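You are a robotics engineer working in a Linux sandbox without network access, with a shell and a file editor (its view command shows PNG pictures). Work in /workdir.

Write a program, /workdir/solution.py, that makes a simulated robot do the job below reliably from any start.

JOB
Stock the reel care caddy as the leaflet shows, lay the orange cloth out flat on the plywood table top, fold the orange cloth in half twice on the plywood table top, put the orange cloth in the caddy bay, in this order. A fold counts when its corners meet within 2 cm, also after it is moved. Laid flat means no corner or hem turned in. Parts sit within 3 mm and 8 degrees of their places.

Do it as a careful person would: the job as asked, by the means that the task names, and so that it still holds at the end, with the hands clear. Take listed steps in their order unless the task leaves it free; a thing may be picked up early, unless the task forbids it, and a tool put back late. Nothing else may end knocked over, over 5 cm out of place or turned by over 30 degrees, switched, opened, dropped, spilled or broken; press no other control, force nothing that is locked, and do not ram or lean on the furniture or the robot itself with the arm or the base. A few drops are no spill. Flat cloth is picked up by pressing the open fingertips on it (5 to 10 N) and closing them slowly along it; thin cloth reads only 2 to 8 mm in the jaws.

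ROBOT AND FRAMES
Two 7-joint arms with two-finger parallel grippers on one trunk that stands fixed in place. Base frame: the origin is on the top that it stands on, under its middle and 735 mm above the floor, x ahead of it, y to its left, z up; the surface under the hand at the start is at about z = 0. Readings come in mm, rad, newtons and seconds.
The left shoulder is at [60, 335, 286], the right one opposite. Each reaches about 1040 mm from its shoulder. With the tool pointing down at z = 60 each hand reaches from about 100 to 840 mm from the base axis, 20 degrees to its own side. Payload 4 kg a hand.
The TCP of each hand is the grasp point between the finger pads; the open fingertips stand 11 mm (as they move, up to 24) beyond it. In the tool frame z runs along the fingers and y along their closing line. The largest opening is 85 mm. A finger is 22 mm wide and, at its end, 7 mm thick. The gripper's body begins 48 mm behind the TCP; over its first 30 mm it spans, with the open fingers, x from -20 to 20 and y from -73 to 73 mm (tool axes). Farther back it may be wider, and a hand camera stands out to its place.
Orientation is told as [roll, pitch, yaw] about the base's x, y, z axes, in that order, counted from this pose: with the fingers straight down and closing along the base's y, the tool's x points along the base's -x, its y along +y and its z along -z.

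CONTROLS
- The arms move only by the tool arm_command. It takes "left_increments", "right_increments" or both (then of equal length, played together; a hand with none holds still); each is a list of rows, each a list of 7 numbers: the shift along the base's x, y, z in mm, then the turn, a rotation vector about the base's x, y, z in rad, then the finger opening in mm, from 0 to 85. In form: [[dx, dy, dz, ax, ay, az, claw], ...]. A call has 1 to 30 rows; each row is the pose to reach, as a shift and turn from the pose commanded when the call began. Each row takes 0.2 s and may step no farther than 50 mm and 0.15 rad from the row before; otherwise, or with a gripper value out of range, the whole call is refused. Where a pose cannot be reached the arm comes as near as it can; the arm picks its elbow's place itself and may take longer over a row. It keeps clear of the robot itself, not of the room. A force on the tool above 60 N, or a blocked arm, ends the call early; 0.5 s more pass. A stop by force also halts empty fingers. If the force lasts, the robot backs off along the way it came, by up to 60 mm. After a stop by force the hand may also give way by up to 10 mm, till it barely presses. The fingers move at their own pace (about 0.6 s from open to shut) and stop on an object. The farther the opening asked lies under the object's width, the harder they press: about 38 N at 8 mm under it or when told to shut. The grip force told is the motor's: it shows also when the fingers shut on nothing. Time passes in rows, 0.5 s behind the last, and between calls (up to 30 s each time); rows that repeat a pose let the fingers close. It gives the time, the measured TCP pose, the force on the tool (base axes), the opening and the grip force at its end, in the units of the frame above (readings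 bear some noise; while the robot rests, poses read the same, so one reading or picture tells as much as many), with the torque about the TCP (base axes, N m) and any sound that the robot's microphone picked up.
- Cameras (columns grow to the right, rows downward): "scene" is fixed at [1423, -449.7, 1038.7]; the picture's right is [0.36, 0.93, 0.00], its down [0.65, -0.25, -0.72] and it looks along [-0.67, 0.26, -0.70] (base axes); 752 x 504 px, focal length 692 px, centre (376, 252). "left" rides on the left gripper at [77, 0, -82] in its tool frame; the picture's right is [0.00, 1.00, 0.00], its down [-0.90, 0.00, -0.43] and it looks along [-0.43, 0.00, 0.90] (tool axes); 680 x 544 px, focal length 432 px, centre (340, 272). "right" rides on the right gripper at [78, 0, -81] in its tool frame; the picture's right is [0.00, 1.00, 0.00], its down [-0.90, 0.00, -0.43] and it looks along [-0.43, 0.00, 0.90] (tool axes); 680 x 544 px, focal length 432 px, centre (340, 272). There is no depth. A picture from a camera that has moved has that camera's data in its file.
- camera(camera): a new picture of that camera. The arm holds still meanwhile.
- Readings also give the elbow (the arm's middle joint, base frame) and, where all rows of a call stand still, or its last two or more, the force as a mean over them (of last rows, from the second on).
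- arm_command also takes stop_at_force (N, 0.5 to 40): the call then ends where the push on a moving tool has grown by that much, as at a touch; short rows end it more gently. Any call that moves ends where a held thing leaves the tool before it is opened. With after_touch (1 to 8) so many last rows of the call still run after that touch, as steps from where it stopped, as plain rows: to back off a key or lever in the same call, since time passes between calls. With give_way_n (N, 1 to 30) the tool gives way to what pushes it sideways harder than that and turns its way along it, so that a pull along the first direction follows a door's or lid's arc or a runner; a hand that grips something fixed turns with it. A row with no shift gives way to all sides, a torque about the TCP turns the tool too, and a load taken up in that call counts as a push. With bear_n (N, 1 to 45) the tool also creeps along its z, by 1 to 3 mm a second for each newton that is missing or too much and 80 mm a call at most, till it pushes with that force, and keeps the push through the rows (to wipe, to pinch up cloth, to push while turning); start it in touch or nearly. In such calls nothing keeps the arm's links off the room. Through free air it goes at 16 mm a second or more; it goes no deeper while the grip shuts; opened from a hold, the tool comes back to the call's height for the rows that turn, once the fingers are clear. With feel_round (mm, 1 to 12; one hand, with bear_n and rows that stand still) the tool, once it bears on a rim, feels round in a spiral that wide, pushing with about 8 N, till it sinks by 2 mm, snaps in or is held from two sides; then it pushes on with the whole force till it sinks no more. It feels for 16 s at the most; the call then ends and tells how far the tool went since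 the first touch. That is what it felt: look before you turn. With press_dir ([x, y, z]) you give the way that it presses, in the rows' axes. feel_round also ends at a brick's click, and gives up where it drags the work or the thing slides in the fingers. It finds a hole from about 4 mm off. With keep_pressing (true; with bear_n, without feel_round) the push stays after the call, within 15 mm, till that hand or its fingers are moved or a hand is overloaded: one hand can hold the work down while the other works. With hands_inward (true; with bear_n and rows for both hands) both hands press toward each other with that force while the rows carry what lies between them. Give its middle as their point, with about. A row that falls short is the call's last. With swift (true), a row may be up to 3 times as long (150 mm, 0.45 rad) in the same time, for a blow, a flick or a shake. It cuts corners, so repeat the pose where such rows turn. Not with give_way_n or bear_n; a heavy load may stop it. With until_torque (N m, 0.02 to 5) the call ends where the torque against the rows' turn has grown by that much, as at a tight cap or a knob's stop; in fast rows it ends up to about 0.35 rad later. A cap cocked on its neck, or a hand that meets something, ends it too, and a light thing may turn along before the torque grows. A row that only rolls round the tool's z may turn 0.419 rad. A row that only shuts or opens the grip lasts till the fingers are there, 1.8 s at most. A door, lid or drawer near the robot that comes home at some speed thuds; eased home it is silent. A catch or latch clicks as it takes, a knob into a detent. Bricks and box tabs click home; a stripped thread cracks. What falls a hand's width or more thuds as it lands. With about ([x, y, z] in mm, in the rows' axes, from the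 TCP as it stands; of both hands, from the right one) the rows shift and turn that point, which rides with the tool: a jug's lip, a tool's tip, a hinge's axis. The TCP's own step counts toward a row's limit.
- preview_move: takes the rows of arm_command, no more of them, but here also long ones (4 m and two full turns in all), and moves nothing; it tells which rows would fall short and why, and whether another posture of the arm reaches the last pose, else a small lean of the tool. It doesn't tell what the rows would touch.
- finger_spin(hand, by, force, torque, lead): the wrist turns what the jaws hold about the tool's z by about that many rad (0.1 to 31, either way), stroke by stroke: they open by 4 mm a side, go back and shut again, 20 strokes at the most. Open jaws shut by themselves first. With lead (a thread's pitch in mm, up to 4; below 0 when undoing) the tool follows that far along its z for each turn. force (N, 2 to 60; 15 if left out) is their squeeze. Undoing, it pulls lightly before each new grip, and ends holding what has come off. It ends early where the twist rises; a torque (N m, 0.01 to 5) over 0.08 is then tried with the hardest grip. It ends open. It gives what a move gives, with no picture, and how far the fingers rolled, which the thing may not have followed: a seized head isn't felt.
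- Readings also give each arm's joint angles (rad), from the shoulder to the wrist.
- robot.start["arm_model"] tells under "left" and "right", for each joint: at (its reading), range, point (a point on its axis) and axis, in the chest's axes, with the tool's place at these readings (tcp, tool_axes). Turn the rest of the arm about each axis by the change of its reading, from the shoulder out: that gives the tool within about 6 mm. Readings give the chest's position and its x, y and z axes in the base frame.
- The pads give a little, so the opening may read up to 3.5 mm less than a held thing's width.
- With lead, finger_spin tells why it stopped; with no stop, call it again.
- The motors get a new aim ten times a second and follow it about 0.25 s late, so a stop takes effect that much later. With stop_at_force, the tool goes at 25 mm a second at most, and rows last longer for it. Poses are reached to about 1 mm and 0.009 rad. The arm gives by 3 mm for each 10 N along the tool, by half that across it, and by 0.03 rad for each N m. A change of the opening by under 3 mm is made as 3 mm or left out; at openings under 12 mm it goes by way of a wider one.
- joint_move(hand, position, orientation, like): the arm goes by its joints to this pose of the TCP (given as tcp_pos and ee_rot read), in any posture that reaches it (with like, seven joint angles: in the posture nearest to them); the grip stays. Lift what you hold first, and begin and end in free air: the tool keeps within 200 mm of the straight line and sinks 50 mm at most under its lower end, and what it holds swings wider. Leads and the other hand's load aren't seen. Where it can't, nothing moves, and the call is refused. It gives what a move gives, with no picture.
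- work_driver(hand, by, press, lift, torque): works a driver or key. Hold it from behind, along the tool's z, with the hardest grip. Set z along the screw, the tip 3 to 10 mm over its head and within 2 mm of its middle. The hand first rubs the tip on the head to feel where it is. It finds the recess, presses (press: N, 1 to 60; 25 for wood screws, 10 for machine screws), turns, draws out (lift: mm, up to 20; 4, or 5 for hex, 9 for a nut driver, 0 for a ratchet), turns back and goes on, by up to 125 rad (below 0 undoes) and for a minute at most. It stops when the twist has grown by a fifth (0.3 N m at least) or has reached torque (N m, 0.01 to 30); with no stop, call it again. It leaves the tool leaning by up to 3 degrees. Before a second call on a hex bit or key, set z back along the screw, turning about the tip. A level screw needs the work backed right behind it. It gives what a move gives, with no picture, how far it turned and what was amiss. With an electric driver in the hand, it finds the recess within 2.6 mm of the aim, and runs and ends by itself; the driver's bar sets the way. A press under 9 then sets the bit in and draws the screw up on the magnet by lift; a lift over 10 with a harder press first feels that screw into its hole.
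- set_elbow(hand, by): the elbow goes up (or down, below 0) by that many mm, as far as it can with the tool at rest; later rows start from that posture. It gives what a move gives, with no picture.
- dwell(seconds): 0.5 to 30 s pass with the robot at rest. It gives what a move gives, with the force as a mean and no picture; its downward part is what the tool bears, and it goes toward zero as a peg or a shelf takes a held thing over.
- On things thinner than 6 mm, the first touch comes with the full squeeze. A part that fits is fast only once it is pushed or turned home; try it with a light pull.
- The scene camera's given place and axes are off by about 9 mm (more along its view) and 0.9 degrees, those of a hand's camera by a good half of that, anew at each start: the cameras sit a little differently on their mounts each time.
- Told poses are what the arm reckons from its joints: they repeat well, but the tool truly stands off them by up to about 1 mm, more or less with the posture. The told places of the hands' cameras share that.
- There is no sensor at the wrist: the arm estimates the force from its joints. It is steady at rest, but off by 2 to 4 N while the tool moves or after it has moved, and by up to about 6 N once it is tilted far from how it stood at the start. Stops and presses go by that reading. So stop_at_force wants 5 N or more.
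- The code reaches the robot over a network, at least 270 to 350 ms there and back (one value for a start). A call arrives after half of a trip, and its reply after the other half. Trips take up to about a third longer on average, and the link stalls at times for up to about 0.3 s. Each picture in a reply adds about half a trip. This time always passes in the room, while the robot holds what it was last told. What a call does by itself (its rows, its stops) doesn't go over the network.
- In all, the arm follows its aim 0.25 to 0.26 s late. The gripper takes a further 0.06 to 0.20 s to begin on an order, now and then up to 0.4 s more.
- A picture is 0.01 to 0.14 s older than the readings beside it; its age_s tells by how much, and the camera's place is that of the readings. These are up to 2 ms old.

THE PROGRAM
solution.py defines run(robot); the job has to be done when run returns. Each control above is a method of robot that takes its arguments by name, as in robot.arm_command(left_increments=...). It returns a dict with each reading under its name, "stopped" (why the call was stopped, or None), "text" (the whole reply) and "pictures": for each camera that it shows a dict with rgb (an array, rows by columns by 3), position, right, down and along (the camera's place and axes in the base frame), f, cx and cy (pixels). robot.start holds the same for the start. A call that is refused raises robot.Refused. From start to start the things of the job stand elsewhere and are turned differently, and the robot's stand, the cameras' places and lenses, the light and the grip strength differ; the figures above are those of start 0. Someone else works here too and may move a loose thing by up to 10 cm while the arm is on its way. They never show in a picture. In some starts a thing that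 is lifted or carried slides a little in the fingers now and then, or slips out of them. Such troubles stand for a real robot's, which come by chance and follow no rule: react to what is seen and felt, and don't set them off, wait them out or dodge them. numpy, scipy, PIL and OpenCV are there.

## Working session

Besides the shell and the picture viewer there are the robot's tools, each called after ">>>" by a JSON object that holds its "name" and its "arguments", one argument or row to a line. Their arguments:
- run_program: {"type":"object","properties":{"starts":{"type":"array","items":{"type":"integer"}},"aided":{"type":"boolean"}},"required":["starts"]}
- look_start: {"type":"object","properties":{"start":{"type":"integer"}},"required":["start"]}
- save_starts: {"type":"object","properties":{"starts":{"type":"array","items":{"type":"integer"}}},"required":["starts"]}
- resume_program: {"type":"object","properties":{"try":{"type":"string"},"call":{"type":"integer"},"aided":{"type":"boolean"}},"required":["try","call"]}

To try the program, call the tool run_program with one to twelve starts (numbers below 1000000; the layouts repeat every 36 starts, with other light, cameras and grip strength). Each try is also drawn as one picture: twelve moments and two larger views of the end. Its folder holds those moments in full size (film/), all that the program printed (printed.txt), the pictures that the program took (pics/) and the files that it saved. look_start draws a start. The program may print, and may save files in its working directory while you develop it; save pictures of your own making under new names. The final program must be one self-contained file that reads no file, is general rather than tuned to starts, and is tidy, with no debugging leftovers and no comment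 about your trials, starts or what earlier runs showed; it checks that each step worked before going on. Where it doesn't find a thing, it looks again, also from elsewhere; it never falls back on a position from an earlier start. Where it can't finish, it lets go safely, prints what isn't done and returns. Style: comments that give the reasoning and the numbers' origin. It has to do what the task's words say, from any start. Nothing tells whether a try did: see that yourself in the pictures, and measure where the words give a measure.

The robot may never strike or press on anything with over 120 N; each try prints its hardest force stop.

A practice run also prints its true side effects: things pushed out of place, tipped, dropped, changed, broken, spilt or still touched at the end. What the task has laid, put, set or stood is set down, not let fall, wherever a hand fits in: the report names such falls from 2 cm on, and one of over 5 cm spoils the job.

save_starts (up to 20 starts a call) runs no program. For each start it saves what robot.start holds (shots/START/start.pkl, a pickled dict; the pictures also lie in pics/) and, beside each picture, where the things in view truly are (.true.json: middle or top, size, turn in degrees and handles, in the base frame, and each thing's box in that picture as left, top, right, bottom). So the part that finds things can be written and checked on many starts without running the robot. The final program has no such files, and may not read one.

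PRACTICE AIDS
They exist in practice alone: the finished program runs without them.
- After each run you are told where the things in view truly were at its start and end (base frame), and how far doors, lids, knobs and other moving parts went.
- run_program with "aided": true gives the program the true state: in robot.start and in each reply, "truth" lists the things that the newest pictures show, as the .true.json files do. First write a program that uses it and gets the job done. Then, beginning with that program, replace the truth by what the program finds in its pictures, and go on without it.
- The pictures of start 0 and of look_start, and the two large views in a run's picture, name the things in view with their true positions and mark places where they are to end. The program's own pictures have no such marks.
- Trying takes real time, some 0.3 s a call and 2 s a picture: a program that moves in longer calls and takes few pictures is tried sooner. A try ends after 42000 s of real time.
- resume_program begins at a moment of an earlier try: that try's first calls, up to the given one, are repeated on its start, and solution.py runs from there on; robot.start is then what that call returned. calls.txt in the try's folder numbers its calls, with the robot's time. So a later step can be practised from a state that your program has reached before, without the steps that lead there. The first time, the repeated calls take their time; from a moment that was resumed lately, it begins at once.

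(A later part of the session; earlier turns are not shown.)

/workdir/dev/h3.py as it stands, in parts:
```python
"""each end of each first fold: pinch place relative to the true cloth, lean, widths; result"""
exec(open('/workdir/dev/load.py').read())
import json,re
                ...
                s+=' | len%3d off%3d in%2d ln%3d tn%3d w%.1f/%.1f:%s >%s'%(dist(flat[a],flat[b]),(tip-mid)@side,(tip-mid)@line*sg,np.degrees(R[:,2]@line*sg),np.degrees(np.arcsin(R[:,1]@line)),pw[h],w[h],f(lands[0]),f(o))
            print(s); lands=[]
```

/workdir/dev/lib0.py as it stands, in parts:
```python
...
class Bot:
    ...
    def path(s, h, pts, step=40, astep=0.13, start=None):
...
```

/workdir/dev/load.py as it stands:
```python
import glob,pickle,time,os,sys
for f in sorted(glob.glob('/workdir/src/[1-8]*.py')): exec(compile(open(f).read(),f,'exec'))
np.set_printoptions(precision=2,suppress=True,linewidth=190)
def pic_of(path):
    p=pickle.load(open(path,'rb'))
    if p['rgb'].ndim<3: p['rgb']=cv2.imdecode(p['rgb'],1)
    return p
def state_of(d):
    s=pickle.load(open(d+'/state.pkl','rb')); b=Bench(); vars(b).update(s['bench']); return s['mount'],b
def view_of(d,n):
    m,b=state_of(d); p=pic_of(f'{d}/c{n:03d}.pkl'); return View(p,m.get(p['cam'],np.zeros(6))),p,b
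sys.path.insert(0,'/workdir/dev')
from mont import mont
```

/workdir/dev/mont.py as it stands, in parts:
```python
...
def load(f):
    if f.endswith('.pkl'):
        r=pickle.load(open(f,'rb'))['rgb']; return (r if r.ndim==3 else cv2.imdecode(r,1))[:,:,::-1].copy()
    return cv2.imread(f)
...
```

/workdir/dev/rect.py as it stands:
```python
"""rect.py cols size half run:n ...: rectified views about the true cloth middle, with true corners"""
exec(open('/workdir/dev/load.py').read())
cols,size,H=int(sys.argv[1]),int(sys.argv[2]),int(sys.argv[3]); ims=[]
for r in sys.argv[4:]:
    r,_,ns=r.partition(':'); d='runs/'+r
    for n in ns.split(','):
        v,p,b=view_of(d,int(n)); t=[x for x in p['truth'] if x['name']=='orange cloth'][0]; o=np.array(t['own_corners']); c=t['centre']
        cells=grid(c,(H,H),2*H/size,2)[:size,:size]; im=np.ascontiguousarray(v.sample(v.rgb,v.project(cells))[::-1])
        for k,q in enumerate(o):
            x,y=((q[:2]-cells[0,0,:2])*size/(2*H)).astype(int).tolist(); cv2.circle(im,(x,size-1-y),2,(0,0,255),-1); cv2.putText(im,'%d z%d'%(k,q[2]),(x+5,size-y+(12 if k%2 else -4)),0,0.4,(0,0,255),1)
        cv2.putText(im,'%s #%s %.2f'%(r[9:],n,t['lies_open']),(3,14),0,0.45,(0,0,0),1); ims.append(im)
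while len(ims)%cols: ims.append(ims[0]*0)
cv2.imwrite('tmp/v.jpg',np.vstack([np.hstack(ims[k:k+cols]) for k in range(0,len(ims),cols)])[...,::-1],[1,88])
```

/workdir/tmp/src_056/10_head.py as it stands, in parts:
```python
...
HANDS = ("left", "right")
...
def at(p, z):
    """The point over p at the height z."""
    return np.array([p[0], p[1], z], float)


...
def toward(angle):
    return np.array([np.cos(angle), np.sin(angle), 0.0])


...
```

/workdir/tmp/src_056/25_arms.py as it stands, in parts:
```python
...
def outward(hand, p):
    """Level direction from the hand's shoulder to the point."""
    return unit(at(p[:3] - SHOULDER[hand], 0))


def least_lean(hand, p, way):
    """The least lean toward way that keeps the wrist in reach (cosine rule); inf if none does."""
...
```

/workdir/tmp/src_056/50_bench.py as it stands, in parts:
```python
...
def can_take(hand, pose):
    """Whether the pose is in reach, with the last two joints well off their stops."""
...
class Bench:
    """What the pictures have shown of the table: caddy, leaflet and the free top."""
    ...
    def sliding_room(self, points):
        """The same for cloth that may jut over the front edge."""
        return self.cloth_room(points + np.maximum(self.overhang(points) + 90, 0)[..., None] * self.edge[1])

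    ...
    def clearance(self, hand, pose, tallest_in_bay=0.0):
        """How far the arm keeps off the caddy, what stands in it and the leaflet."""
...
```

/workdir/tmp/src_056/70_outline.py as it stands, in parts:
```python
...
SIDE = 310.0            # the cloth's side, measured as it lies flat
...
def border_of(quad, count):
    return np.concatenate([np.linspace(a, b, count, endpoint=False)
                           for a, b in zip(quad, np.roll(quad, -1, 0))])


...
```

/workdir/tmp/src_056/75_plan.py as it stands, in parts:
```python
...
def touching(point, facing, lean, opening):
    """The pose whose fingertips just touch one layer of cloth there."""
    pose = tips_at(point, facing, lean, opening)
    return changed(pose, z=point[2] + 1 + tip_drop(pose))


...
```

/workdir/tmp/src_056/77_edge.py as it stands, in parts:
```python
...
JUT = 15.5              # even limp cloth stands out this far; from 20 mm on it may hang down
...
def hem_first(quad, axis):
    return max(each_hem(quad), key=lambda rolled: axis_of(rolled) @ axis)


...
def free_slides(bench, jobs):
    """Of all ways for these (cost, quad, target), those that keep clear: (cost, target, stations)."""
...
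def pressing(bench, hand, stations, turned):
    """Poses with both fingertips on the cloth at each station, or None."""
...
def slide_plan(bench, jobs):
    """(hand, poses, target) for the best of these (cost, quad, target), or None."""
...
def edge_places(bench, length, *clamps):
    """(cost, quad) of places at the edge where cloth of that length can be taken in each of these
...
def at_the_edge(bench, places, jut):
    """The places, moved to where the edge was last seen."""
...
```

```bash
cd /workdir && sed -e 's|print(s); lands=\[\]|A=[min(pairs,key=lambda q:dist(flat[list(q)].mean(0)[:2],fingertip(pz)[:2])) for pz in poses]; A=[(a,b) if (flat[a]-flat[b])@side<0 else (b,a) for a,b in A]; sh=[(flat[b]-flat[a])@line for a,b in A]; lat=[(lands[0][b,:2]-lands[0][a,:2])@al for a,b in A]; ac=[(lands[0][b,:2]-lands[0][a,:2])@tr for a,b in A]; print(s[:18],"flat shear %4d %4d  lat %4d %4d  across %4d %4d  z"%(*sh,*lat,*ac),[flat[list(q),2].astype(int).tolist() for q in A]); lands=[]|' dev/h3.py > dev/h4.py && python3 dev/h4.py
```

```text
051_0   op96 tr    flat shear    1   13  lat    0  -13  across    0    1  z [[6, 1], [1, 1]]
051_10  op95 tr  3 flat shear   -6   -7  lat   -5   -4  across   -2    0  z [[3, 1], [1, 1]]
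051_13  op97 tr  1 flat shear    5    0  lat    2    2  across   -1    1  z [[1, 6], [8, 3]]
051_15  op97 tr-10 flat shear    4   -4  lat   -5   16  across    7   31  z [[3, 1], [8, 2]]
051_15  op97 tr-10 flat shear   -5   -4  lat   -6   -3  across    0    6  z [[11, 1], [2, 1]]
051_17  op95 tr  1 flat shear  -20   -7  lat  -22   -4  across    0   25  z [[1, 1], [8, 7]]
051_2   op97 tr  6 flat shear    5   16  lat    2   -5  across   -2   -2  z [[2, 1], [15, 10]]
051_24  op97 tr  1 flat shear   14   17  lat   16   21  across   -5    1  z [[2, 15], [1, 1]]
051_28  op95 tr  2 flat shear   12    8  lat   18   10  across   24    4  z [[1, 1], [10, 1]]
051_3   op98 tr    flat shear    9   10  lat   11    1  across   -4    5  z [[1, 12], [1, 1]]
051_31  op98 tr-10 flat shear   -9   -9  lat   -6  -11  across   -1    0  z [[1, 1], [4, 15]]
051_9   op98 tr  1 flat shear    1   -5  lat   -4  -10  across    2  -10  z [[1, 9], [9, 26]]
052_0   op97 tr  2 flat shear   12   14  lat   18   16  across    0    0  z [[1, 13], [4, 6]]
052_13  op96 tr  2 flat shear   20   13  lat   24   64  across    4   12  z [[1, 7], [2, 1]]
052_15  op97 tr-10 flat shear   -5   -6  lat   -6   -3  across    0    0  z [[4, 6], [1, 1]]
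052_19  op96 tr-10 flat shear    6   12  lat    6    8  across    1   65  z [[2, 3], [11, 4]]
052_22  op96 tr 17 flat shear   -1   -8  lat  -29  -27  across  -28   12  z [[1, 1], [1, 1]]
052_28  op96 tr 17 flat shear  -10   -7  lat  -18  -25  across  -31    6  z [[2, 4], [6, 14]]
052_28  op98 tr  2 flat shear    0   -1  lat   11    6  across   -1   -1  z [[1, 12], [5, 1]]
052_9   op96 tr-17 flat shear   10    8  lat   10    4  across   14   12  z [[2, 9], [4, 13]]
053_1   op96 tr-10 flat shear   -6   -6  lat   -2   -1  across   31   31  z [[6, 1], [1, 1]]
053_12  op97 tr 17 flat shear   -3  -11  lat   17  -13  across    2   10  z [[15, 4], [1, 14]]
053_14  op97 tr-17 flat shear    4   12  lat    6    8  across    0    2  z [[1, 1], [1, 1]]
053_16  op98 tr 17 flat shear  -10   -4  lat   -4   -4  across    9    4  z [[13, 1], [3, 1]]
053_18  op98 tr  3 flat shear    4    7  lat    5    5  across    3    0  z [[1, 1], [21, 1]]
053_20  op97 tr-17 flat shear   -3   -2  lat    1   -5  across    2   15  z [[1, 4], [3, 7]]
053_21  op96 tr 17 flat shear  -12   -6  lat   -8   -6  across   11    3  z [[12, 1], [1, 1]]
053_33  op98 tr  4 flat shear    6    1  lat    8   30  across    2   23  z [[1, 1], [7, 1]]
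053_4   op98 tr 17 flat shear   -8  -16  lat  -11  -31  across  -11  -10  z [[1, 1], [1, 26]]
053_4   op95 tr 17 flat shear   -2   -5  lat   -8    2  across   92   13  z [[1, 1], [1, 1]]
053_4   op97 tr  1 flat shear  -10  -15  lat   -4  -13  across    3   16  z [[1, 4], [1, 15]]
053_7   op98 tr  3 flat shear   -6  -18  lat    2   -9  across   -2   15  z [[1, 8], [4, 17]]
053_7   op95 tr-17 flat shear   -9    0  lat   46    0  across    0   -6  z [[1, 1], [13, 16]]
053_8   op96 tr  2 flat shear   16   16  lat   22   12  across   -5   17  z [[3, 18], [1, 9]]
055_18  op98 tr  3 flat shear    4    7  lat    5    3  across    3    0  z [[1, 1], [21, 1]]
058_0   op97 tr 17 flat shear    0   -4  lat    4   11  across   44   30  z [[1, 1], [3, 4]]
058_10  op98 tr-17 flat shear    1    4  lat    8    8  across    5   -3  z [[1, 1], [2, 2]]
058_10  op98 tr  5 flat shear    3    0  lat    6    4  across    1    0  z [[3, 3], [1, 9]]
058_17  op98 tr  1 flat shear    9    4  lat    0   -1  across  -18    2  z [[1, 1], [1, 1]]
058_2   op98 tr  3 flat shear    1    6  lat    3   -4  across  -32    0  z [[1, 3], [10, 3]]
058_24  op97 tr 16 flat shear   -3    5  lat    5    4  across    9    2  z [[1, 1], [7, 3]]
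058_3   op96 tr 17 flat shear    9    1  lat    8    0  across   17    9  z [[1, 1], [7, 3]]
058_6   op99 tr-17 flat shear    0   -2  lat    0   -6  across    2    5  z [[1, 10], [1, 1]]
058_9   op96 tr  7 flat shear    8    2  lat   15   10  across    3   -1  z [[1, 6], [11, 1]]
```

```bash
cd /workdir && cat > dev/h5.py <<'E'
import sys,json,glob,os,numpy as np
for d in sorted(glob.glob('/workdir/runs/05[1-9]*')):
    if not os.path.exists(d+'/log.txt'): continue
    s=''
    for l in open(d+'/log.txt'):
        if l.startswith('NOTE spread'): s+=' |'
        if l.startswith('NOTE slid ('): s+=' sl'
        if not l.startswith('EV '): continue
        e=json.loads(l[3:])
        if e['kind']=='fold1': s+=' F'
        if e['kind']=='look' and e.get('own') and e['open']>0.94:
            o=np.array(e['own'])[:,:2]; q=np.array(e['quad']); q=np.array([q[np.linalg.norm(q-c,axis=1).argmin()] for c in o]); f=lambda o:(np.linalg.norm(o[0]-o[2])-np.linalg.norm(o[1]-o[3]))/1.414
            s+=' %d(%d)'%(f(o),f(q))
    print(d[14:].replace('start',''),s.lstrip(' |'))
E
python3 dev/h5.py
```

```text
051_0 -2(-6) F sl sl sl sl | | | |
051_10 -23(-1) | 14(13) sl 13(11) F sl sl sl sl
051_13 6(10) F sl sl sl sl
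051_15 -1(0) sl 0(2) sl 0(3) F sl sl sl sl | | 19(16) 9(2) | | 20(10) 9(8) sl 9(7) F sl sl
051_17 9(11) F sl sl sl
051_2 -10(-5) F sl sl sl
051_22 7(1) 9(-2) | | 7(-1) 7(-1) | | | | | | |
051_24 29(14) 21(12) F sl sl sl sl sl
051_28 11(10) F | | 35(4) 37(1)
051_3 18(5) 13(2) | | | 25(13) 14(9) F sl sl
051_31 19(9) 10(7) F sl sl sl sl
051_9 -17(-12) 0(0) | | 8(-3) F sl sl sl
052_0 25(13) 15(11) F | | | |
052_11 38(13) | 21(0) 35(2) | |
052_13 sl 20(17) F | | | | |
052_15 6(2) sl 8(4) sl 7(4) F sl sl | | |
052_17 34(1) | | | | | | | |
052_19 40(10) | 38(12) 41(11) | 36(9) 42(8) | | 25(10) | | | | 6(4) sl 6(5) F sl sl sl sl sl
052_22 1(5) F | | | | | | | |
052_24 52(9) |
052_28 18(17) 5(11) F | | | | | | 67(3) | | | | 14(5) 6(2) F sl sl sl
052_31 
052_6 
052_9 10(11) 4(5) | | | | 2(10) F sl sl
053_1 7(11) F sl sl sl
053_12 10(8) F sl sl sl | | |
053_14 9(6) F sl sl sl
053_16 11(10) F sl sl | | | | | | |
053_18 27(6) 10(2) F sl sl sl
053_20 0(-2) F sl sl
053_21 13(8) F sl sl
053_33 4(3) F sl sl sl sl
053_4 28(15) 51(23) | 15(9) F | -1(3) F | | 11(10) sl 14(5) F 14(5) 16(2) | | 22(8) F |
053_5 53(9) 34(3) 48(8) 21(-4) | 22(7) 20(4) | | | | | 40(13) 42(7) | |
053_7 21(14) 11(7) sl 10(8) F | | | | | -1(-13) sl 0(-10) F sl sl sl
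053_8 39(18) 28(18) 22(16) F sl sl
054_18 10(2)
055_18 10(2) F sl sl
058_0 5(4) F sl sl sl sl sl
058_10 2(2) F | | | | | 0(3) sl 3(8) sl 0(2) F sl sl sl
058_13 30(0) 37(0) | | 17(2) 11(0) 11(0)
058_15 31(4) 25(0) 24(0) | | | | | 34(14) 19(11) 19(11) | F
058_17 7(7) sl 7(8) F | | | |
058_19 29(6) 22(6) | 19(6) 19(6) | F
058_2 39(12) 34(7) | 50(18) 47(9) | 41(10) 42(11) | | 24(13) 8(6) sl 8(6) sl 5(3) F sl sl sl sl
058_24 -5(3) -9(1) -9(1) | F | 3(9) | -5(6) F sl | |
058_3 5(5) F sl sl | |
058_31 7(-8) 12(-4) 12(-4) | |
058_6 -1(2) F sl sl | |
058_9 8(0) 3(0) sl 5(0) sl 4(0) F | | | |
```

```bash
cd /workdir && cat > dev/h6.py <<'E'
"""each spread: open before, pinch widths, span, open after"""
import sys,json,glob,os,re,numpy as np
rows=[]
for d in sorted(glob.glob('/workdir/runs/05[1-9]*')):
    if not os.path.exists(d+'/log.txt'): continue
    op=None; pend=None; folded=0; t=0
    for l in open(d+'/log.txt'):
        if l.startswith('NOTE spread'): pend=dict(op=op,w=None,span=0,t=t,flaw=float(l.split()[2]))
        if l.startswith('NOTE pinch') and pend is not None: pend['w']=eval(re.match(r'NOTE pinch \w+ (\[.*?\])',l)[1])
        if l.startswith('NOTE stretch') and pend is not None: pend['span']=int(l.split()[2])
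        if l.startswith('NOTE laid') and pend is not None: pend['flip']=l.split()[-1]=='True'
        if not l.startswith('EV '): continue
        e=json.loads(l[3:]); t=e['t']
        if e['kind']=='folded': folded=1 if e['L']>200 else 2
        if e['kind']=='look' and e.get('own'):
            op=e['open']
            if pend and pend['w']: rows.append((d[14:].replace('start',''),folded,pend['op'],sorted(pend['w']),pend['span'],op,t-pend['t'],pend.get('flip'),pend['flaw'])); folded=0
            pend=None
for r in rows:
    if r[1]: print(r)
import collections
for lo,hi in ((0,.35),(.35,.55),(.55,.8),(.8,.93),(.93,2)):
    g=collections.defaultdict(list)
    for r in rows:
        if lo<=r[2]<hi and not r[7] and len(r[3])==2: g['miss' if r[3][0]<1.1 else 'multi%d'%sum(w>2.9 for w in r[3])].append(r)
    print(lo,hi,{k:(len(v),round(np.mean([r[5]-r[2] for r in v]),2),round(np.mean([r[5]>.93 for r in v]),2),round(np.mean([r[6] for r in v]))) for k,v in sorted(g.items())})
E
python3 dev/h6.py
```

```text
('051_0', 2, 0.26, [47.6, 47.9], 0, 0.26, 43, False, -1.44)
('051_15', 2, 0.28, [2.3, 3.2], 178, 0.45, 69, False, -0.34)
('051_28', 1, 0.48, [4.0, 4.3], 218, 0.46, 47, False, -1.43)
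('052_0', 1, 0.52, [2.4, 3.1], 237, 0.4, 55, False, -1.2)
('052_13', 1, 0.5, [2.3, 3.2], 219, 0.49, 56, False, -1.09)
('052_15', 2, 0.41, [1.6, 3.2], 93, 0.41, 47, None, -1.51)
('052_22', 1, 0.51, [4.9, 6.3], 207, 0.51, 49, False, -1.04)
('052_28', 1, 0.51, [1.9, 2.9], 218, 0.5, 52, False, -1.42)
('053_12', 2, 0.44, [2.0, 3.1], 240, 0.65, 64, False, -0.52)
('053_16', 2, 0.24, [4.4, 6.5], 147, 0.22, 44, None, -1.17)
('053_4', 1, 0.51, [1.7, 2.9], 233, 0.95, 49, False, -1.37)
('053_4', 1, 0.52, [2.9, 2.9], 200, 0.92, 49, False, -1.52)
('053_4', 1, 0.5, [2.9, 4.3], 218, 0.47, 56, False, -0.65)
('053_7', 1, 0.5, [2.9, 4.0], 204, 0.48, 52, False, -1.1)
('058_10', 1, 0.51, [1.5, 2.7], 266, 0.31, 49, False, -0.56)
('058_17', 1, 0.51, [2.8, 4.0], 213, 0.5, 75, False, -1.46)
('058_24', 2, 0.25, [2.5, 5.9], 150, 0.63, 59, False, -1.12)
('058_3', 2, 0.26, [2.2, 4.0], 86, 0.25, 38, None, -0.38)
('058_6', 2, 0.28, [48.0, 48.3], 0, 0.28, 32, False, -0.98)
('058_9', 1, 0.5, [2.9, 3.3], 251, 0.37, 60, False, 0.55)
0 0.35 {'multi0': (3, np.float64(0.18), np.float64(0.0), 51), 'multi1': (50, np.float64(0.19), np.float64(0.0), 59), 'multi2': (27, np.float64(0.13), np.float64(0.0), 54)}
0.35 0.55 {'multi0': (39, np.float64(0.27), np.float64(0.15), 55), 'multi1': (47, np.float64(0.13), np.float64(0.04), 55), 'multi2': (18, np.float64(0.08), np.float64(0.0), 44)}
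0.55 0.8 {'multi0': (57, np.float64(0.16), np.float64(0.39), 54), 'multi1': (14, np.float64(0.14), np.float64(0.14), 49), 'multi2': (8, np.float64(0.03), np.float64(0.0), 45)}
0.8 0.93 {'multi0': (73, np.float64(0.03), np.float64(0.38), 52), 'multi1': (18, np.float64(0.02), np.float64(0.22), 50), 'multi2': (4, np.float64(0.04), np.float64(0.25), 43)}
0.93 2 {'multi0': (26, np.float64(-0.01), np.float64(0.69), 55), 'multi1': (7, np.float64(-0.04), np.float64(0.29), 49)}
```

```bash
cd /workdir && grep -l "swift" dev/*.py tmp/src_*/*.py 2>/dev/null; grep -l "swift" runs/*/log.txt runs/*/printed.txt runs/*/calls.txt 2>/dev/null | head; grep -n -B3 -A8 "swift" dev/*.py | cut -c1-220 | head -90
```

```text
runs/050_start6/log.txt
```

```bash
cd /workdir && grep -n "swift" -B2 -A3 runs/050_start6/log.txt | cut -c1-260 | head -50; ls runs | tr '\n' ' ' | cut -c1-1500
```

```text
15-  #13 picture scene
16-TRUTH #13 hang         None x [829, 826, 791, 805] y [-222, 67, 26, -177] z [89, 86, 314, 320] top 355.0 open 0.21 w [3.3, 2.7]
17:  #14 201s/165r  {'swift': True} | l [916.7  36.3 354.5] F[ 1 -1  2] w3.3 g3 q3,5,6,7 [ 0.  -0.   0.6 -0.3] ez535 | r [ 917.6 -172.8  355.9] F[1 2 0] w2.7 g4 q3,5,6,7 [-0.  -0.   0.7 -0.2] ez554
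18-   rows 2 took 2.30
19-clock: 201.2
20-left_tcp_pos: [916.7, 36.3, 354.5]
--
52-  #22 picture scene
53-TRUTH #22 hang         None x [824, 830, 791, 804] y [-222, 66, 25, -177] z [83, 81, 310, 315] top 351.0 open 0.2 w [3.3, 2.7]
54:  #23 212s/274r  {'swift': True} | l [650.5  28.3  36.7] F[ 0 -1  0] w3.3 g2 q3,5,6,7 [ 0.  -0.   1.2 -0.5] ez472 | r [ 650.2 -169.2   37.8] F[0 0 1] w2.7 g4 q3,5,6,7 [-0.  -0.   1.  -0.3] ez520
55-   rows 7 took 4.40
56-  #24 picture scene
57-TRUTH #24 landed       None x [816, 813, 624, 639] y [-221, 67, 36, -181] z [9, 10, 1, 1] top 38.0 open 0.55 w [3.3, 2.7]
--
60-  #27 picture scene
61-TRUTH #27 hang         None x [733, 744, 697, 711] y [-222, 64, 29, -177] z [82, 79, 316, 319] top 351.0 open 0.21 w [3.3, 2.7]
62:  #28 222s/359r  {'swift': True} | l [649.3  29.3  38.8] F[ 0 -1  1] w2.7 g2 q3,5,6,7 [ 0.  -0.   1.1 -0.5] ez478 | r [ 650.1 -168.6   37.7] F[-1 -1  1] w2.7 g4 q3,5,6,7 [ 0.  -0.   1.  -0.3] ez521
63-   rows 8 took 4.00
64-  #29 picture scene
65-TRUTH #29 landed       None x [804, 804, 623, 639] y [-223, 70, 32, -181] z [15, 10, 1, 1] top 35.0 open 0.53 w [2.7, 2.7]
--
68-  #32 picture scene
69-TRUTH #32 hang         None x [987, 1023, 983, 991] y [-228, 71, 23, -177] z [87, 84, 302, 313] top 351.0 open 0.16 w [3.3, 2.7]
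70:  #33 232s/485r  {'swift': True} | l [649.9  29.5  38.5] F[ 1 -2  1] w2.7 g2 q3,5,6,7 [ 0.  -0.   1.2 -0.5] ez476 | r [ 649.9 -168.6   36.5] F[ 0 -1  0] w2.7 g4 q3,5,6,7 [ 0.  -0.   1.  -0.3] ez519
71-   rows 6 took 4.10
72-  #34 picture scene
73-TRUTH #34 landed       None x [809, 819, 623, 644] y [-232, 77, 34, -177] z [9, 6, 1, 1] top 43.0 open 0.54 w [2.7, 2.7]
002_start1 004_start0 005_start0 005_start2 005_start29 005_start8 006_start10 006_start13 006_start17 006_start2 006_start22 006_start29 006_start30 006_start7 007_start1 007_start3 007_start31 007_start34 007_start5 008_start0 008_start1 008_start10 008_start13 008_start15 008_start2 008_start24 008_start3 008_start31 008_start33 008_start5 008_start7 009_start0 009_start1 009_start15 009_start2 009_start24 009_start3 009_start31 009_start33 009_start4 009_start5 009_start6 009_start7 010_start0 010_start1 010_start15 010_start2 010_start24 010_start3 010_start31 010_start33 010_start4 010_start5 010_start6 010_start7 011_start24 012_start0 013_start24 014_start24 015_start24 016_start24 017_start24 018_start24 019_start24 020_start24 021_start24 022_start24 023_start24 024_start24 025_start24 026_start24 027_start24 028_start3 029_start0 029_start1 029_start15 029_start2 029_start24 029_start3 029_start31 029_start33 029_start4 029_start5 029_start6 029_start7 030_start24 031_start24 032_start24 033_start0 033_start1 033_start15 033_start2 033_start24 033_start3 033_start31 033_start33 033_start4 033_start5 033_start6 033_start7 034_start6 035_start6 036_start6 037_start6 038_start6 039_start6 040_start6 041_start6 042_start6 043_start6 044_start6 045_start6 046_start1 046_start10 046_start11 046_start12 046_start13 046_start14 046_start16 046_start19 046_start31 046_start5 046_start8 046_start9 047_start6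 048_start6 049_start6 050_start6 051_start0 051_start10 051_start13
```

```bash
cd /workdir && cat > dev/h7.py <<'E'
"""each second fold: flat curls by layer; offsets (along fold-2 direction, toward loose side, z) at each stage relative to L1"""
import sys,json,glob,os,re,numpy as np
for d in sorted(glob.glob('/workdir/runs/'+(sys.argv[1] if len(sys.argv)>1 else '05[1-9]*'))):
    if not os.path.exists(d+'/log.txt'): continue
    E=[json.loads(l[3:]) for l in open(d+'/log.txt') if l.startswith('EV ')]; E=[e for e in E if e.get('own') or e['kind'] in('fold2','stowed')]
    out=None; stage=0
    G=lambda o,n=3:int(np.linalg.norm((o[:,None]-o)[...,:n],axis=2).max())
    for e in E:
        k=e['kind']; o=np.array(e['own']) if e.get('own') else None
        if k=='look' and e['open']>0.9: flat=o; stage=0
        if k=='landed': ln=np.array(e['lane'])
        if k=='folded' and e['L']>200 and 'ln' in dir():
            p=1 if np.linalg.norm(o[0]-o[1])<np.linalg.norm(o[0]-o[3]) else 3
            pairs=[(0,p),(4-p,2)]; A=(0,4-p); B=(p,2); tr=o.mean(0)[:2]-ln[:2]; tr/=np.linalg.norm(tr)
            ax=(flat[list(A)].mean(0)-flat[list(B)].mean(0))[:2]; ax/=np.linalg.norm(ax)
            lo,up=(A,B) if ax@tr<0 else (B,A)
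            if abs(ax@tr)<0.3: lo,up=(A,B) if o[list(A),2].sum()<o[list(B),2].sum() else (B,A)
            f1=o; stage=1
        if k=='look' and stage==1 and e['open']>0.42: strip=o
        if k=='folded' and e['L']<200 and stage==1:
            h=int(np.linalg.norm(o[lo[1]]-strip[lo[1]])>np.linalg.norm(o[lo[0]]-strip[lo[0]])); L1,U1,U2,L2=lo[1-h],up[1-h],up[h],lo[h]; order=[L1,U1,U2,L2]
            a=strip[[L1,U1]].mean(0)-strip[[L2,U2]].mean(0); a[2]=0; a/=np.linalg.norm(a)
            q=np.array(last['quad']).mean(0); b=np.array([-a[1],a[0],0]); b*=np.sign(b[:2]@(o.mean(0)[:2]-q))
            g=lambda o:'%d/%d'%(np.linalg.norm((o[L1]-o[U1])[:2]),np.linalg.norm((o[L2]-o[U2])[:2]))
            print('\n%-7s curl L1,U1,U2,L2 %-16s f1 %-6s edge %-6s f2 '%(d[14:].replace('start',''),flat[order,2].astype(int).tolist(),g(f1),g(strip))+' '.join('(%d,%d,%d)'%((o[i]-o[L1])@a,(o[i]-o[L1])@b,o[i,2]) for i in order[1:])+' G%d/%d'%(G(o,2),G(o)),end=''); stage=2
        elif k=='look' and stage==2: print(' >%d/%d'%(G(o,2),G(o)),end='')
        elif k=='gauge': print(' gauge',e['reads'][0],end='')
        elif k=='stowed' or k=='fold2' and not e['ok']: print(' '+k,e['ok'],end=''); stage=0
        if k=='look': last=e
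E
python3 dev/h7.py
```

```text
051_0   curl L1,U1,U2,L2 [6, 1, 1, 1]     f1 1/19   edge 1/15   f2 (0,0,3) (-4,0,11) (-2,1,13) G4/12 >5/13 >5/13 >5/15 >7/15 stowed False
051_10  curl L1,U1,U2,L2 [3, 1, 1, 1]     f1 4/2    edge 2/3    f2 (2,0,2) (0,1,4) (0,0,5) G3/4 >4/5 >9/9 stowed True
051_13  curl L1,U1,U2,L2 [1, 6, 3, 8]     f1 4/2    edge 3/3    f2 (-1,-1,4) (2,-1,6) (-3,1,12) G7/11 >7/12 >7/12 >6/13 >8/12 stowed True
051_15  curl L1,U1,U2,L2 [8, 2, 1, 3]     f1 37/8   edge 38/8   f2 (9,36,4) (14,31,9) (5,24,10) G37/37 >38/38 >39/39 >37/37 >36/37 stowed False
051_15  curl L1,U1,U2,L2 [2, 1, 1, 11]    f1 2/5    edge 2/9    f2 (-2,0,3) (3,0,7) (-6,-3,18) G10/18 >10/17 >15/23 stowed False
051_17  curl L1,U1,U2,L2 [1, 1, 7, 8]     f1 6/20   edge 5/18   f2 (-2,-3,3) (-10,1,3) (-13,5,15) G14/20 >14/20 >25/28 stowed True
051_2   curl L1,U1,U2,L2 [2, 1, 10, 15]   f1 3/6    edge 4/3    f2 (0,-4,3) (-1,0,3) (0,-3,17) G5/16 >6/20 >12/19 stowed True
051_24  curl L1,U1,U2,L2 [2, 15, 1, 1]    f1 17/11  edge 16/11  f2 (-10,-2,14) (0,-3,14) (-18,-7,14) G19/23 >23/25 >27/31 stowed True
051_3   curl L1,U1,U2,L2 [1, 12, 1, 1]    f1 13/3   edge 12/3   f2 (-5,0,8) (-3,-2,10) (-4,-3,11) G5/11 >8/13 >12/16 stowed True
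051_31  curl L1,U1,U2,L2 [4, 15, 1, 1]    f1 10/6   edge 10/7   f2 (-4,4,5) (13,2,6) (1,4,8) G17/17 >17/17 >17/17 stowed True
051_9   curl L1,U1,U2,L2 [1, 9, 26, 9]    f1 4/10   edge 4/7    f2 (3,1,11) (-11,-13,5) (-5,0,20) G21/22 >20/21 >21/21 stowed True
052_15  curl L1,U1,U2,L2 [1, 1, 6, 4]     f1 4/5    edge 4/5    f2 (-3,0,3) (1,-1,3) (-7,-2,10) G9/12 >9/18 >17/21 stowed False
052_19  curl L1,U1,U2,L2 [11, 4, 3, 2]    f1 64/7   edge 63/1   f2 (4,63,4) (-3,64,4) (-3,62,20) G64/65 >65/65 >64/64 >64/64 >65/65 >80/80 stowed False
052_28  curl L1,U1,U2,L2 [1, 12, 1, 5]    f1 13/8   edge 13/8   f2 (-4,-1,9) (2,-1,13) (-10,1,14) G12/16 >13/17 >14/18 stowed True
052_9   curl L1,U1,U2,L2 [2, 9, 13, 4]    f1 6/15   edge 8/15   f2 (-3,2,10) (-2,-2,9) (-18,-8,14) G20/23 >19/25 >185/185 stowed False
053_1   curl L1,U1,U2,L2 [1, 1, 1, 6]     f1 28/31  edge 28/31  f2 (-1,28,1) (5,28,6) (-3,13,26) G28/29 >28/33 >27/32 >94/94 stowed True
053_12  curl L1,U1,U2,L2 [15, 4, 14, 1]   f1 7/8    edge 6/7    f2 (3,5,6) (-19,-26,4) (1,4,14) G38/38 >40/40 >54/54 stowed False
053_14  curl L1,U1,U2,L2 [1, 1, 1, 1]     f1 7/7    edge 8/8    f2 (-5,2,3) (0,5,4) (-12,5,6) G13/14 >14/15 >12/12 stowed True
053_16  curl L1,U1,U2,L2 [13, 1, 1, 3]    f1 10/5   edge 10/3   f2 (1,11,3) (-4,17,3) (-3,15,5) G18/18 >18/18 >14/14 stowed False
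053_18  curl L1,U1,U2,L2 [1, 1, 1, 21]    f1 6/6    edge 8/6    f2 (-3,3,2) (-5,7,4) (-17,4,24) G18/29 >18/27 >18/30 stowed True
053_20  curl L1,U1,U2,L2 [1, 4, 7, 3]     f1 2/11   edge 3/12   f2 (3,0,3) (-2,6,2) (-2,-4,9) G11/13 >12/13 >13/15 stowed True
053_21  curl L1,U1,U2,L2 [12, 1, 1, 1]    f1 8/7    edge 7/5    f2 (5,4,3) (0,6,11) (5,3,10) G7/11 >8/11 >7/11 stowed True
053_33  curl L1,U1,U2,L2 [1, 1, 1, 7]     f1 10/5   edge 10/5   f2 (-6,3,4) (-2,3,5) (-7,-2,19) G8/17 >8/19 >8/19 >13/21 stowed True
053_7   curl L1,U1,U2,L2 [1, 1, 16, 13]   f1 45/7   edge 44/5   f2 (-35,-13,3) (-2,3,10) (-11,0,29) G38/38 >50/51 >49/50 >48/48 stowed True
053_8   curl L1,U1,U2,L2 [3, 18, 9, 1]    f1 21/13  edge 21/9   f2 (-11,2,9) (0,6,6) (-5,-3,12) G12/13 >12/15 >21/24 stowed True
055_18  curl L1,U1,U2,L2 [21, 1, 1, 1]    f1 5/7    edge 4/8    f2 (4,-2,3) (-13,-1,12) (-14,-3,13) G19/21 >19/22 gauge 0.0 stowed False
058_0   curl L1,U1,U2,L2 [1, 1, 4, 3]     f1 30/16  edge 28/14  f2 (-12,26,2) (-7,23,1) (-20,29,22) G35/39 >34/36 gauge 3.5 stowed False
058_10  curl L1,U1,U2,L2 [3, 3, 9, 1]     f1 29/10  edge 8/10   f2 (-6,-1,3) (8,-4,1) (-3,4,5) G15/15 >15/16 gauge 4.1 stowed False fold2 False
058_2   curl L1,U1,U2,L2 [10, 3, 3, 1]    f1 6/41   edge 8/41   f2 (-7,-1,6) (-1,-36,5) (-8,4,7) G41/41 >41/41 gauge 3.1 stowed False
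058_24  curl L1,U1,U2,L2 [1, 1, 3, 7]     f1 8/4    edge 9/7    f2 (-4,5,4) (5,8,8) (-3,7,13) G10/13 fold2 False
058_3   curl L1,U1,U2,L2 [1, 1, 3, 7]     f1 20/6   edge 21/5   f2 (-5,15,1) (-9,23,1) (-17,18,10) G25/27 >26/27 gauge 3.2 stowed False
058_6   curl L1,U1,U2,L2 [1, 10, 1, 1]    f1 2/13   edge 3/13   f2 (2,0,3) (-1,11,3) (5,2,5) G12/12 >11/11 gauge 3.9 >11/11 stowed False
```

```bash
cd /workdir && grep -h '"kind": "top"' runs/05[58]_*/log.txt | python3 -c "
import sys,json
for l in sys.stdin:
    e=json.loads(l[3:]); print(e['seen'],[c[2] for c in e['own']],e['top'])"
python3 dev/rect.py 4 420 50 058_start0:407 058_start3:290 058_start6:265 058_start2:442; sed -n '/"kind": "fold1"/,/NOTE spread/p' runs/058_start0/log.txt | grep -E "NOTE (slid|edge)|EV .*look" | cut -c1-200 | head -20
```

```text
-3.5 [13.0, 1.0, 3.0, 12.0] 18.0
14.0 [2.0, 4.0, 22.0, 1.0] 33.0
-2.5 [1.0, 3.0, 1.0, 5.0] 25.0
-2.5 [7.0, 5.0, 6.0, 1.0] 27.0
12.5 [1.0, 10.0, 1.0, 1.0] 24.0
15.0 [3.0, 3.0, 5.0, 1.0] 25.0
NOTE slid ([[610.0, -419.0], [765.0, -418.0], [762.0, -108.0], [607.0, -109.0]], np.float64(-0.02))
EV {"kind": "look", "n": 371, "t": 960, "area": 0.5194172736732571, "whole": true, "quad": [[611.88, -408.27], [767.45, -418.95], [766.8, -97.16], [609.43, -96.06]], "own": [[611.0, -105.0, 1.0], [637
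NOTE slid ([[610.0, -419.0], [765.0, -418.0], [762.0, -108.0], [607.0, -109.0]], np.float64(0.0))
EV {"kind": "look", "n": 378, "t": 974, "area": 0.5182726326742976, "whole": true, "quad": [[610.37, -409.74], [766.22, -419.56], [766.91, -99.29], [609.48, -97.38]], "own": [[611.0, -106.0, 1.0], [63
NOTE slid ([[610.0, -419.0], [765.0, -418.0], [762.0, -108.0], [607.0, -109.0]], np.float64(0.01))
EV {"kind": "look", "n": 385, "t": 988, "area": 0.5158896982310094, "whole": true, "quad": [[609.79, -410.31], [764.88, -419.97], [767.24, -99.91], [609.67, -97.77]], "own": [[611.0, -107.0, 1.0], [63
NOTE slid ([[610.0, -419.0], [765.0, -418.0], [762.0, -108.0], [607.0, -109.0]], np.float64(0.01))
EV {"kind": "look", "n": 392, "t": 1002, "area": 0.5175130072840791, "whole": true, "quad": [[609.09, -411.74], [764.4, -420.88], [767.93, -101.86], [610.49, -98.41]], "own": [[612.0, -107.0, 1.0], [6
NOTE edge (array([ 7.83, 18.05]), [(np.float64(0.4036585483828522), array([ 664.99, -431.75,    6.66,   -0.31,    0.51,    1.28,   50.  ]))]) (array([ 893.07, -401.93,    0.  ]), array([-0.01,  1.  , 
EV {"kind": "look", "n": 403, "t": 1033, "area": 0.26528616024973983, "whole": true, "quad": [[607.51, -243.79], [763.85, -251.65], [772.58, -94.92], [605.85, -87.65]], "own": [[609.0, -99.0, 2.0], [6
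NOTE slid ([[336.0, -425.0], [491.0, -424.0], [490.0, -269.0], [335.0, -270.0]], np.float64(1.62))
EV {"kind": "look", "n": 417, "t": 1065, "area": 0.25776274713839753, "whole": true, "quad": [[339.44, -265.94], [341.33, -425.63], [500.19, -419.32], [492.44, -263.58]], "own": [[352.0, -424.0, -9.0]
NOTE edge (array([24.77, 19.43]), [(np.float64(0.0034957709247430994), array([ 348.58, -427.71,    6.99,    0.03,   -0.04,    1.36,   50.  ])), (np.float64(0.018292859836501047), array([ 407.57, -427.
EV {"kind": "look", "n": 435, "t": 1113, "area": 0.25567117585848076, "whole": true, "quad": [[339.58, -267.81], [342.9, -426.5], [500.55, -419.0], [492.6, -263.96]], "own": [[353.0, -427.0, -5.0], [3
```

View /workdir/tmp/v.jpg

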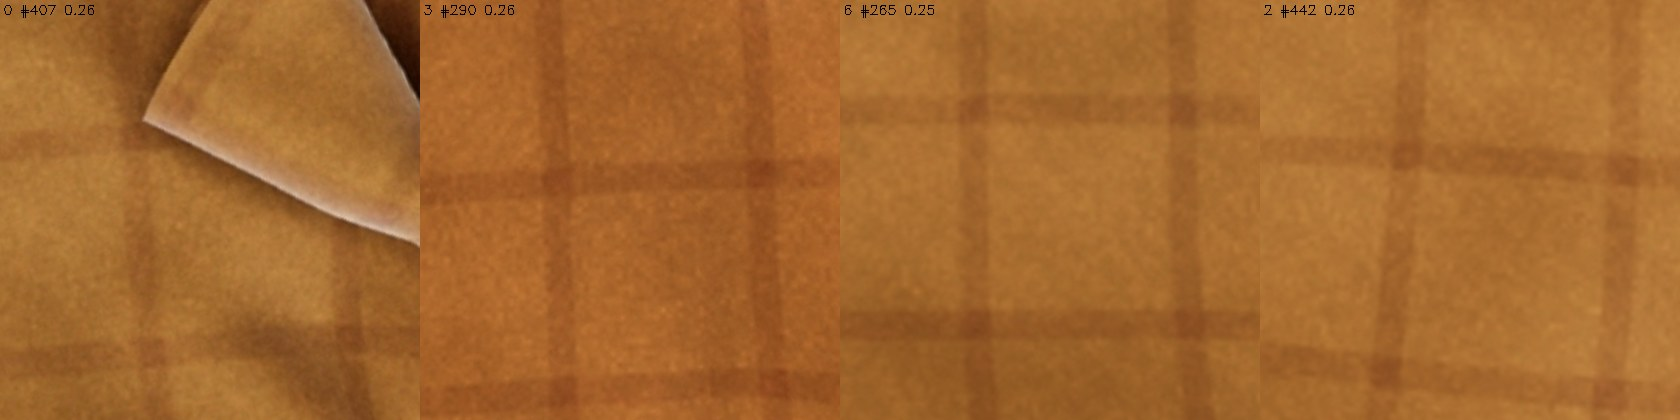

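```bash
cd /workdir && cat > dev/h8.py <<'E'
exec(open('/workdir/dev/load.py').read())
b=Bench(); vars(b).update(pickle.load(open('runs/058_start17/state_end.pkl','rb'))['bench'])
quad=np.array([[748.42, -13.8,2], [817.77, -322.39,2], [969.5, -289.28,2], [900.12, 17.42,2]])
quad=hem_first(quad,-np.array([.26,-.97,0])); print(quad)
t=time.time(); places=edge_places(b,SIDE,(0,folding_over)); print([(round(c,1),q[:2,0].mean().round()) for c,q in places],time.time()-t)
jobs=[(c,quad,t) for c,t in at_the_edge(b,places,JUT)]
print(b.sliding_room(border_of(quad,8)))
fs=list(itertools.islice(free_slides(b,jobs),60)); print(len(fs),[(round(c,2),t[:2,0].mean().round()) for c,t,_ in fs[:10]])
for c,t,st in fs[:3]:
    print([[pressing(b,h,[s],tn) is not None for s in st].count(False) for h in HANDS for tn in np.radians(np.arange(0,360,30))],len(st))
print(slide_plan(b,jobs) is not None)
E
python3 dev/h8.py; grep -n "def sliding_room" -B14 -A22 src/50_bench.py;  grep -n "def map_room" -A50 src/50_bench.py; grep -E "look\", \"n\": 284" runs/058_start17/log.txt | cut -c1-300
```

```text
[[ 817.77 -322.39    2.  ]
 [ 969.5  -289.28    2.  ]
 [ 900.12   17.42    2.  ]
 [ 748.42  -13.8     2.  ]]
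[(np.float64(0.8), np.float64(691.0)), (np.float64(1.4), np.float64(711.0)), (np.float64(1.4), np.float64(731.0)), (np.float64(2.2), np.float64(751.0)), (np.float64(2.2), np.float64(771.0))] 0.30246877670288086
[ 72.5   87.62  89.05  90.55  97.43  98.61 102.48 107.57  90.5   99.17 107.85 116.52 125.19 133.86 142.53 151.21 163.15 181.12 199.34 217.76 236.25 225.31 206.35 187.38 168.42 177.09 185.76
 194.43 188.34 151.71 116.98  86.5 ]
60 [(np.float64(2.33), np.float64(691.0)), (np.float64(2.35), np.float64(691.0)), (np.float64(2.37), np.float64(691.0)), (np.float64(2.41), np.float64(691.0)), (np.float64(2.43), np.float64(691.0)), (np.float64(2.45), np.float64(691.0)), (np.float64(2.46), np.float64(691.0)), (np.float64(2.49), np.float64(691.0)), (np.float64(2.49), np.float64(691.0)), (np.float64(2.51), np.float64(691.0))]
[16, 16, 16, 16, 16, 16, 16, 16, 12, 16, 16, 16, 9, 2, 8, 16, 10, 6, 9, 2, 3, 4, 3, 6] 16
[16, 16, 16, 16, 16, 16, 16, 16, 15, 16, 16, 16, 9, 2, 10, 16, 5, 6, 9, 2, 3, 3, 2, 6] 16
[16, 16, 16, 16, 16, 16, 16, 16, 15, 16, 16, 16, 9, 6, 5, 16, 10, 5, 9, 6, 2, 4, 3, 5] 16
False
179-                return True
180-        return False
181-
182-    def room_at(self, points):
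183-        """How far these points lie inside the free top; below zero outside it."""
184-        index = (np.asarray(points)[..., 1::-1] - self.cells[0, 0, 1::-1]) / CELL
185-        room = map_coordinates(self.room, index.reshape(-1, 2).T, order=1, mode="nearest")
186-        return room.reshape(index.shape[:-1])
187-
188-    def cloth_room(self, points):
189-        """The same for the cloth, which also keeps off the robot's feet."""
190-        feet = [np.linalg.norm((points - foot)[..., :2], axis=-1) for foot in SHOULDER.values()]
191-        return np.minimum.reduce([self.room_at(points), points[..., 0] - 120, *np.subtract(feet, 130)])
192-
193:    def sliding_room(self, points):
194-        """The same for cloth that may jut over the front edge."""
195-        return self.cloth_room(points + np.maximum(self.overhang(points) + 90, 0)[..., None] * self.edge[1])
196-
197-    def over_tall_things(self, points):
198-        """Whether cloth that hangs at these points would brush the rack or the leaflet."""
199-        local = from_base(self.frame(), points) * [1, 1, 0]
200-        first, last, foot = self.leaflet
201-        return min(outside_box(local, *box).min()
202-                   for box in (RACK, ([first, foot, 0], [last, foot + 250, 0]))) < 5
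203-
204-    def clearance(self, hand, pose, tallest_in_bay=0.0):
205-        """How far the arm keeps off the caddy, what stands in it and the leaflet."""
206-        (centres, radii), swung = arm_balls(hand, pose), swung_arm(hand, pose)
207-        local = from_base(self.frame(), np.vstack([centres, swung]))
208-        radii = np.append(radii, [46.0] * len(swung))
209-        u, v, z = local.T
210-        first, last, foot = self.leaflet or (-400, 400, CADDY_HALF[1])
211-        face = (foot - v) * np.sin(LEAFLET_SLOPE) + z * np.cos(LEAFLET_SLOPE)
212-        aside = np.maximum(first - u, u - last)
213-        front = np.maximum(face, z - LEAFLET_HEIGHT)
214-        leaflet = np.where((aside > 0) & (front > 0), np.hypot(aside, front),
215-                           np.maximum(aside, front))
118:    def map_room(self):
119-        local = from_base(self.frame(), self.cells)[..., :2]
120-        caddy = (np.abs(local) < CADDY_HALF).all(-1)
121-        free = binary_fill_holes(self.top | caddy) & ~caddy
122-        self.room = CELL * (distance_transform_edt(free) - distance_transform_edt(~free))
123-        # The leaflet is what covers the top behind the rack; its ends are sought from outside.
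124-        def first_covered(u, v):
125-            line = np.column_stack(np.broadcast_arrays(u, v, 0))
126-            return line[(self.room_at(to_base(self.frame(), line)) < 0).argmax()]
127-
128-        foot = min(first_covered(u, np.arange(150, 400, CELL))[1] for u in (-80, -40, 0, 40))
129-        # Its brown drawings can pass for the top, so this is done at several depths.
130-        first, last = (side * max(abs(first_covered(side * np.arange(400, 0, -CELL), foot + depth)[0])
131-                                  for depth in (60, 100, 140)) for side in (-1, 1))
132-        # Where the top beside it wasn't seen, its width tells the end. It may stand a little askew.
133-        first, last = (max(first, min(last, LEAFLET_WIDTH / 2) - LEAFLET_WIDTH - 15),
134-                       min(last, max(first, -LEAFLET_WIDTH / 2) + LEAFLET_WIDTH + 55))
135-        self.leaflet = first, last, foot - 15
136-        self.room = np.minimum(self.room, outside_box(local, (first, foot), (last, foot + 200)) - CELL / 2)
137-
138-    def find_edge(self, hand, view):
139-        """Fit a line to the table's edge in front of the bay, if the view shows enough of it."""
140-        rays = to_base(self.frame(), grid((200, -400), (400, 200), 1, 0).transpose(1, 0, 2)[::10])
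141-        pixels = view.project(rays)
142-        seen, warm = view.sees(pixels), view.sample(view.tones(self.white[hand]), pixels)[..., :2].sum(-1)
143-        table = warm[seen & (self.room_at(rays) > 20)]
144-        if len(table) < 1000:
145-            return
146-        # The edge is the steepest rise from the floor to the plywood, where no cloth lies on it.
147-        plywood = np.percentile(table, 20)
148-        rise = gaussian_filter1d(np.minimum(warm, plywood), 2, axis=1, order=1)
149-        rise *= ~maximum_filter1d(~seen | (warm > plywood + 0.4), 25, axis=1)
150-        marks = rays[np.arange(len(rays)), rise.argmax(1)][rise.max(1) > 0.02]
151-        lines = [np.abs(np.cross(marks - a, unit(b - a))[:, 2]) < 1.5
152-                 for a, b in itertools.combinations(marks[::2], 2)]
153-        if lines and max(map(np.sum, lines)) > 14:
154-            middle, along, _ = fit_line(marks[max(lines, key=np.sum)])
155-            if along @ toward(self.frame()[2]) > 0.8:
156-                self.edge = middle, np.cross(UP, along)
157-
158-    def overhang(self, points):
159-        return (self.edge[0] - points) @ self.edge[1]
160-
161-    def shift_caddy(self, hand, pose):
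162-        change = pose - self.caddy[hand]
163-        self.caddy = {hand: old + change for hand, old in self.caddy.items()}
164-
165-    def check_caddy(self, hand, view):
166-        """Correct the caddy's pose by a few mm from a close view; False if it isn't there."""
167-        share, pose, _ = fit_rack(view, self.caddy[hand])
168-        if share > 0.1:
EV {"kind": "look", "n": 284, "t": 674, "area": 0.5153069719042664, "whole": true, "quad": [[748.36, -13.26], [817.49, -322.32], [969.83, -289.06], [899.97, 18.22]], "own": [[903.0, 19.0, 1.0], [967.0, -292.0, 1.0], [969.0, -289.0, 2.0], [884.0, 15.0, 3.0]], "open": 0.51, "top": 19.0}
```

```bash
cd /workdir && cat >> dev/h8.py <<'E'
c,t,st=fs[0]
for tn in np.radians([0,30,60,180,210,240,270,300]):
    s=''
    for point,angle in st:
        way=toward(angle+tn); way*=np.sign(way@outward('right',point)); lean=least_lean('right',at(point,30),way); p=touching(at(point,2),angle+tn,way*min(lean,1),70)
        s+=' %.2f%s%s'%(lean,'' if can_take('right',p) else 'T','' if b.clearance('right',p)>8 else 'C')
    print(round(np.degrees(tn)),s)
print(np.degrees([a for p,a in st]).round())
E
python3 dev/h8.py | tail -9; grep -n "def can_take" -A14 src/*.py; grep -n "^TWIST" src/*.py
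```

```text
0  infT infT infT infT infT infT infT infT infT 0.00 0.00 0.00 0.00 0.00 0.00 0.00
30  0.90 0.79 0.71 0.63 0.55 0.46 0.35 0.21 0.06 0.00 0.00 0.00 0.00 0.00 0.00 0.00
60  0.42T 0.40T 0.38T 0.34T 0.29T 0.24T 0.18T 0.11T 0.03 0.00 0.00 0.00 0.00 0.00 0.00 0.00
180  infT infT infT infT infT infT infT infT infT 0.00 0.00 0.00 0.00 0.00 0.00 0.00
210  0.90 0.79 0.71 0.63 0.55 0.46 0.35 0.21 0.06 0.00 0.00 0.00 0.00 0.00 0.00 0.00
240  0.42 0.40 0.38 0.34 0.29 0.24T 0.18T 0.11T 0.03 0.00 0.00 0.00 0.00 0.00 0.00 0.00
270  0.37 0.37 0.34 0.31 0.26T 0.21T 0.15T 0.09T 0.03 0.00 0.00 0.00 0.00 0.00 0.00 0.00
300  0.49 0.48 0.45 0.39 0.32 0.25T 0.17T 0.10T 0.03 0.00 0.00 0.00 0.00 0.00 0.00 0.00
[103. 104. 104. 103. 101.  98.  95.  92.  89.  87.  85.  84.  84.  85.  87.  90.]
src/50_bench.py:32:def can_take(hand, pose):
src/50_bench.py-33-    """Whether the pose is in reach, with the last two joints well off their stops."""
src/50_bench.py-34-    wrist = wrist_of(pose)
src/50_bench.py-35-    return bool(SHORTEST <= dist(wrist, SHOULDER[hand]) <= LONGEST + 1
src/50_bench.py-36-                and np.hypot(*(wrist - SHOULDER[hand])[:2]) > 160
src/50_bench.py-37-                and np.hypot(*wrist[:2]) > 150                         # off the trunk
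src/50_bench.py-38-                and wrist_bend(hand, pose) < BEND and twist(hand, pose) < TWIST)
src/50_bench.py-39-
src/50_bench.py-40-
src/50_bench.py-41-def overlook(hand, spot, height, short=0.13):
src/50_bench.py-42-    """A pose whose camera sees the spot from that height, as nearly from above as it can."""
src/50_bench.py-43-    way = outward(hand, at(spot, 0))
src/50_bench.py-44-    for back in sorted(range(-200, 600, 20), key=lambda b: abs(b - height / 10)):
src/50_bench.py-45-        # Aiming short by that angle puts the spot in the half of the picture free of fingers.
src/50_bench.py-46-        pose = pose_at((0, 0, 0), heading(way), way * (CAMERA_PITCH + np.arctan2(back, height) - short))
src/50_bench.py:14:TWIST = 2.65            # of the camera from the far side; the last joint allows 3.05
```

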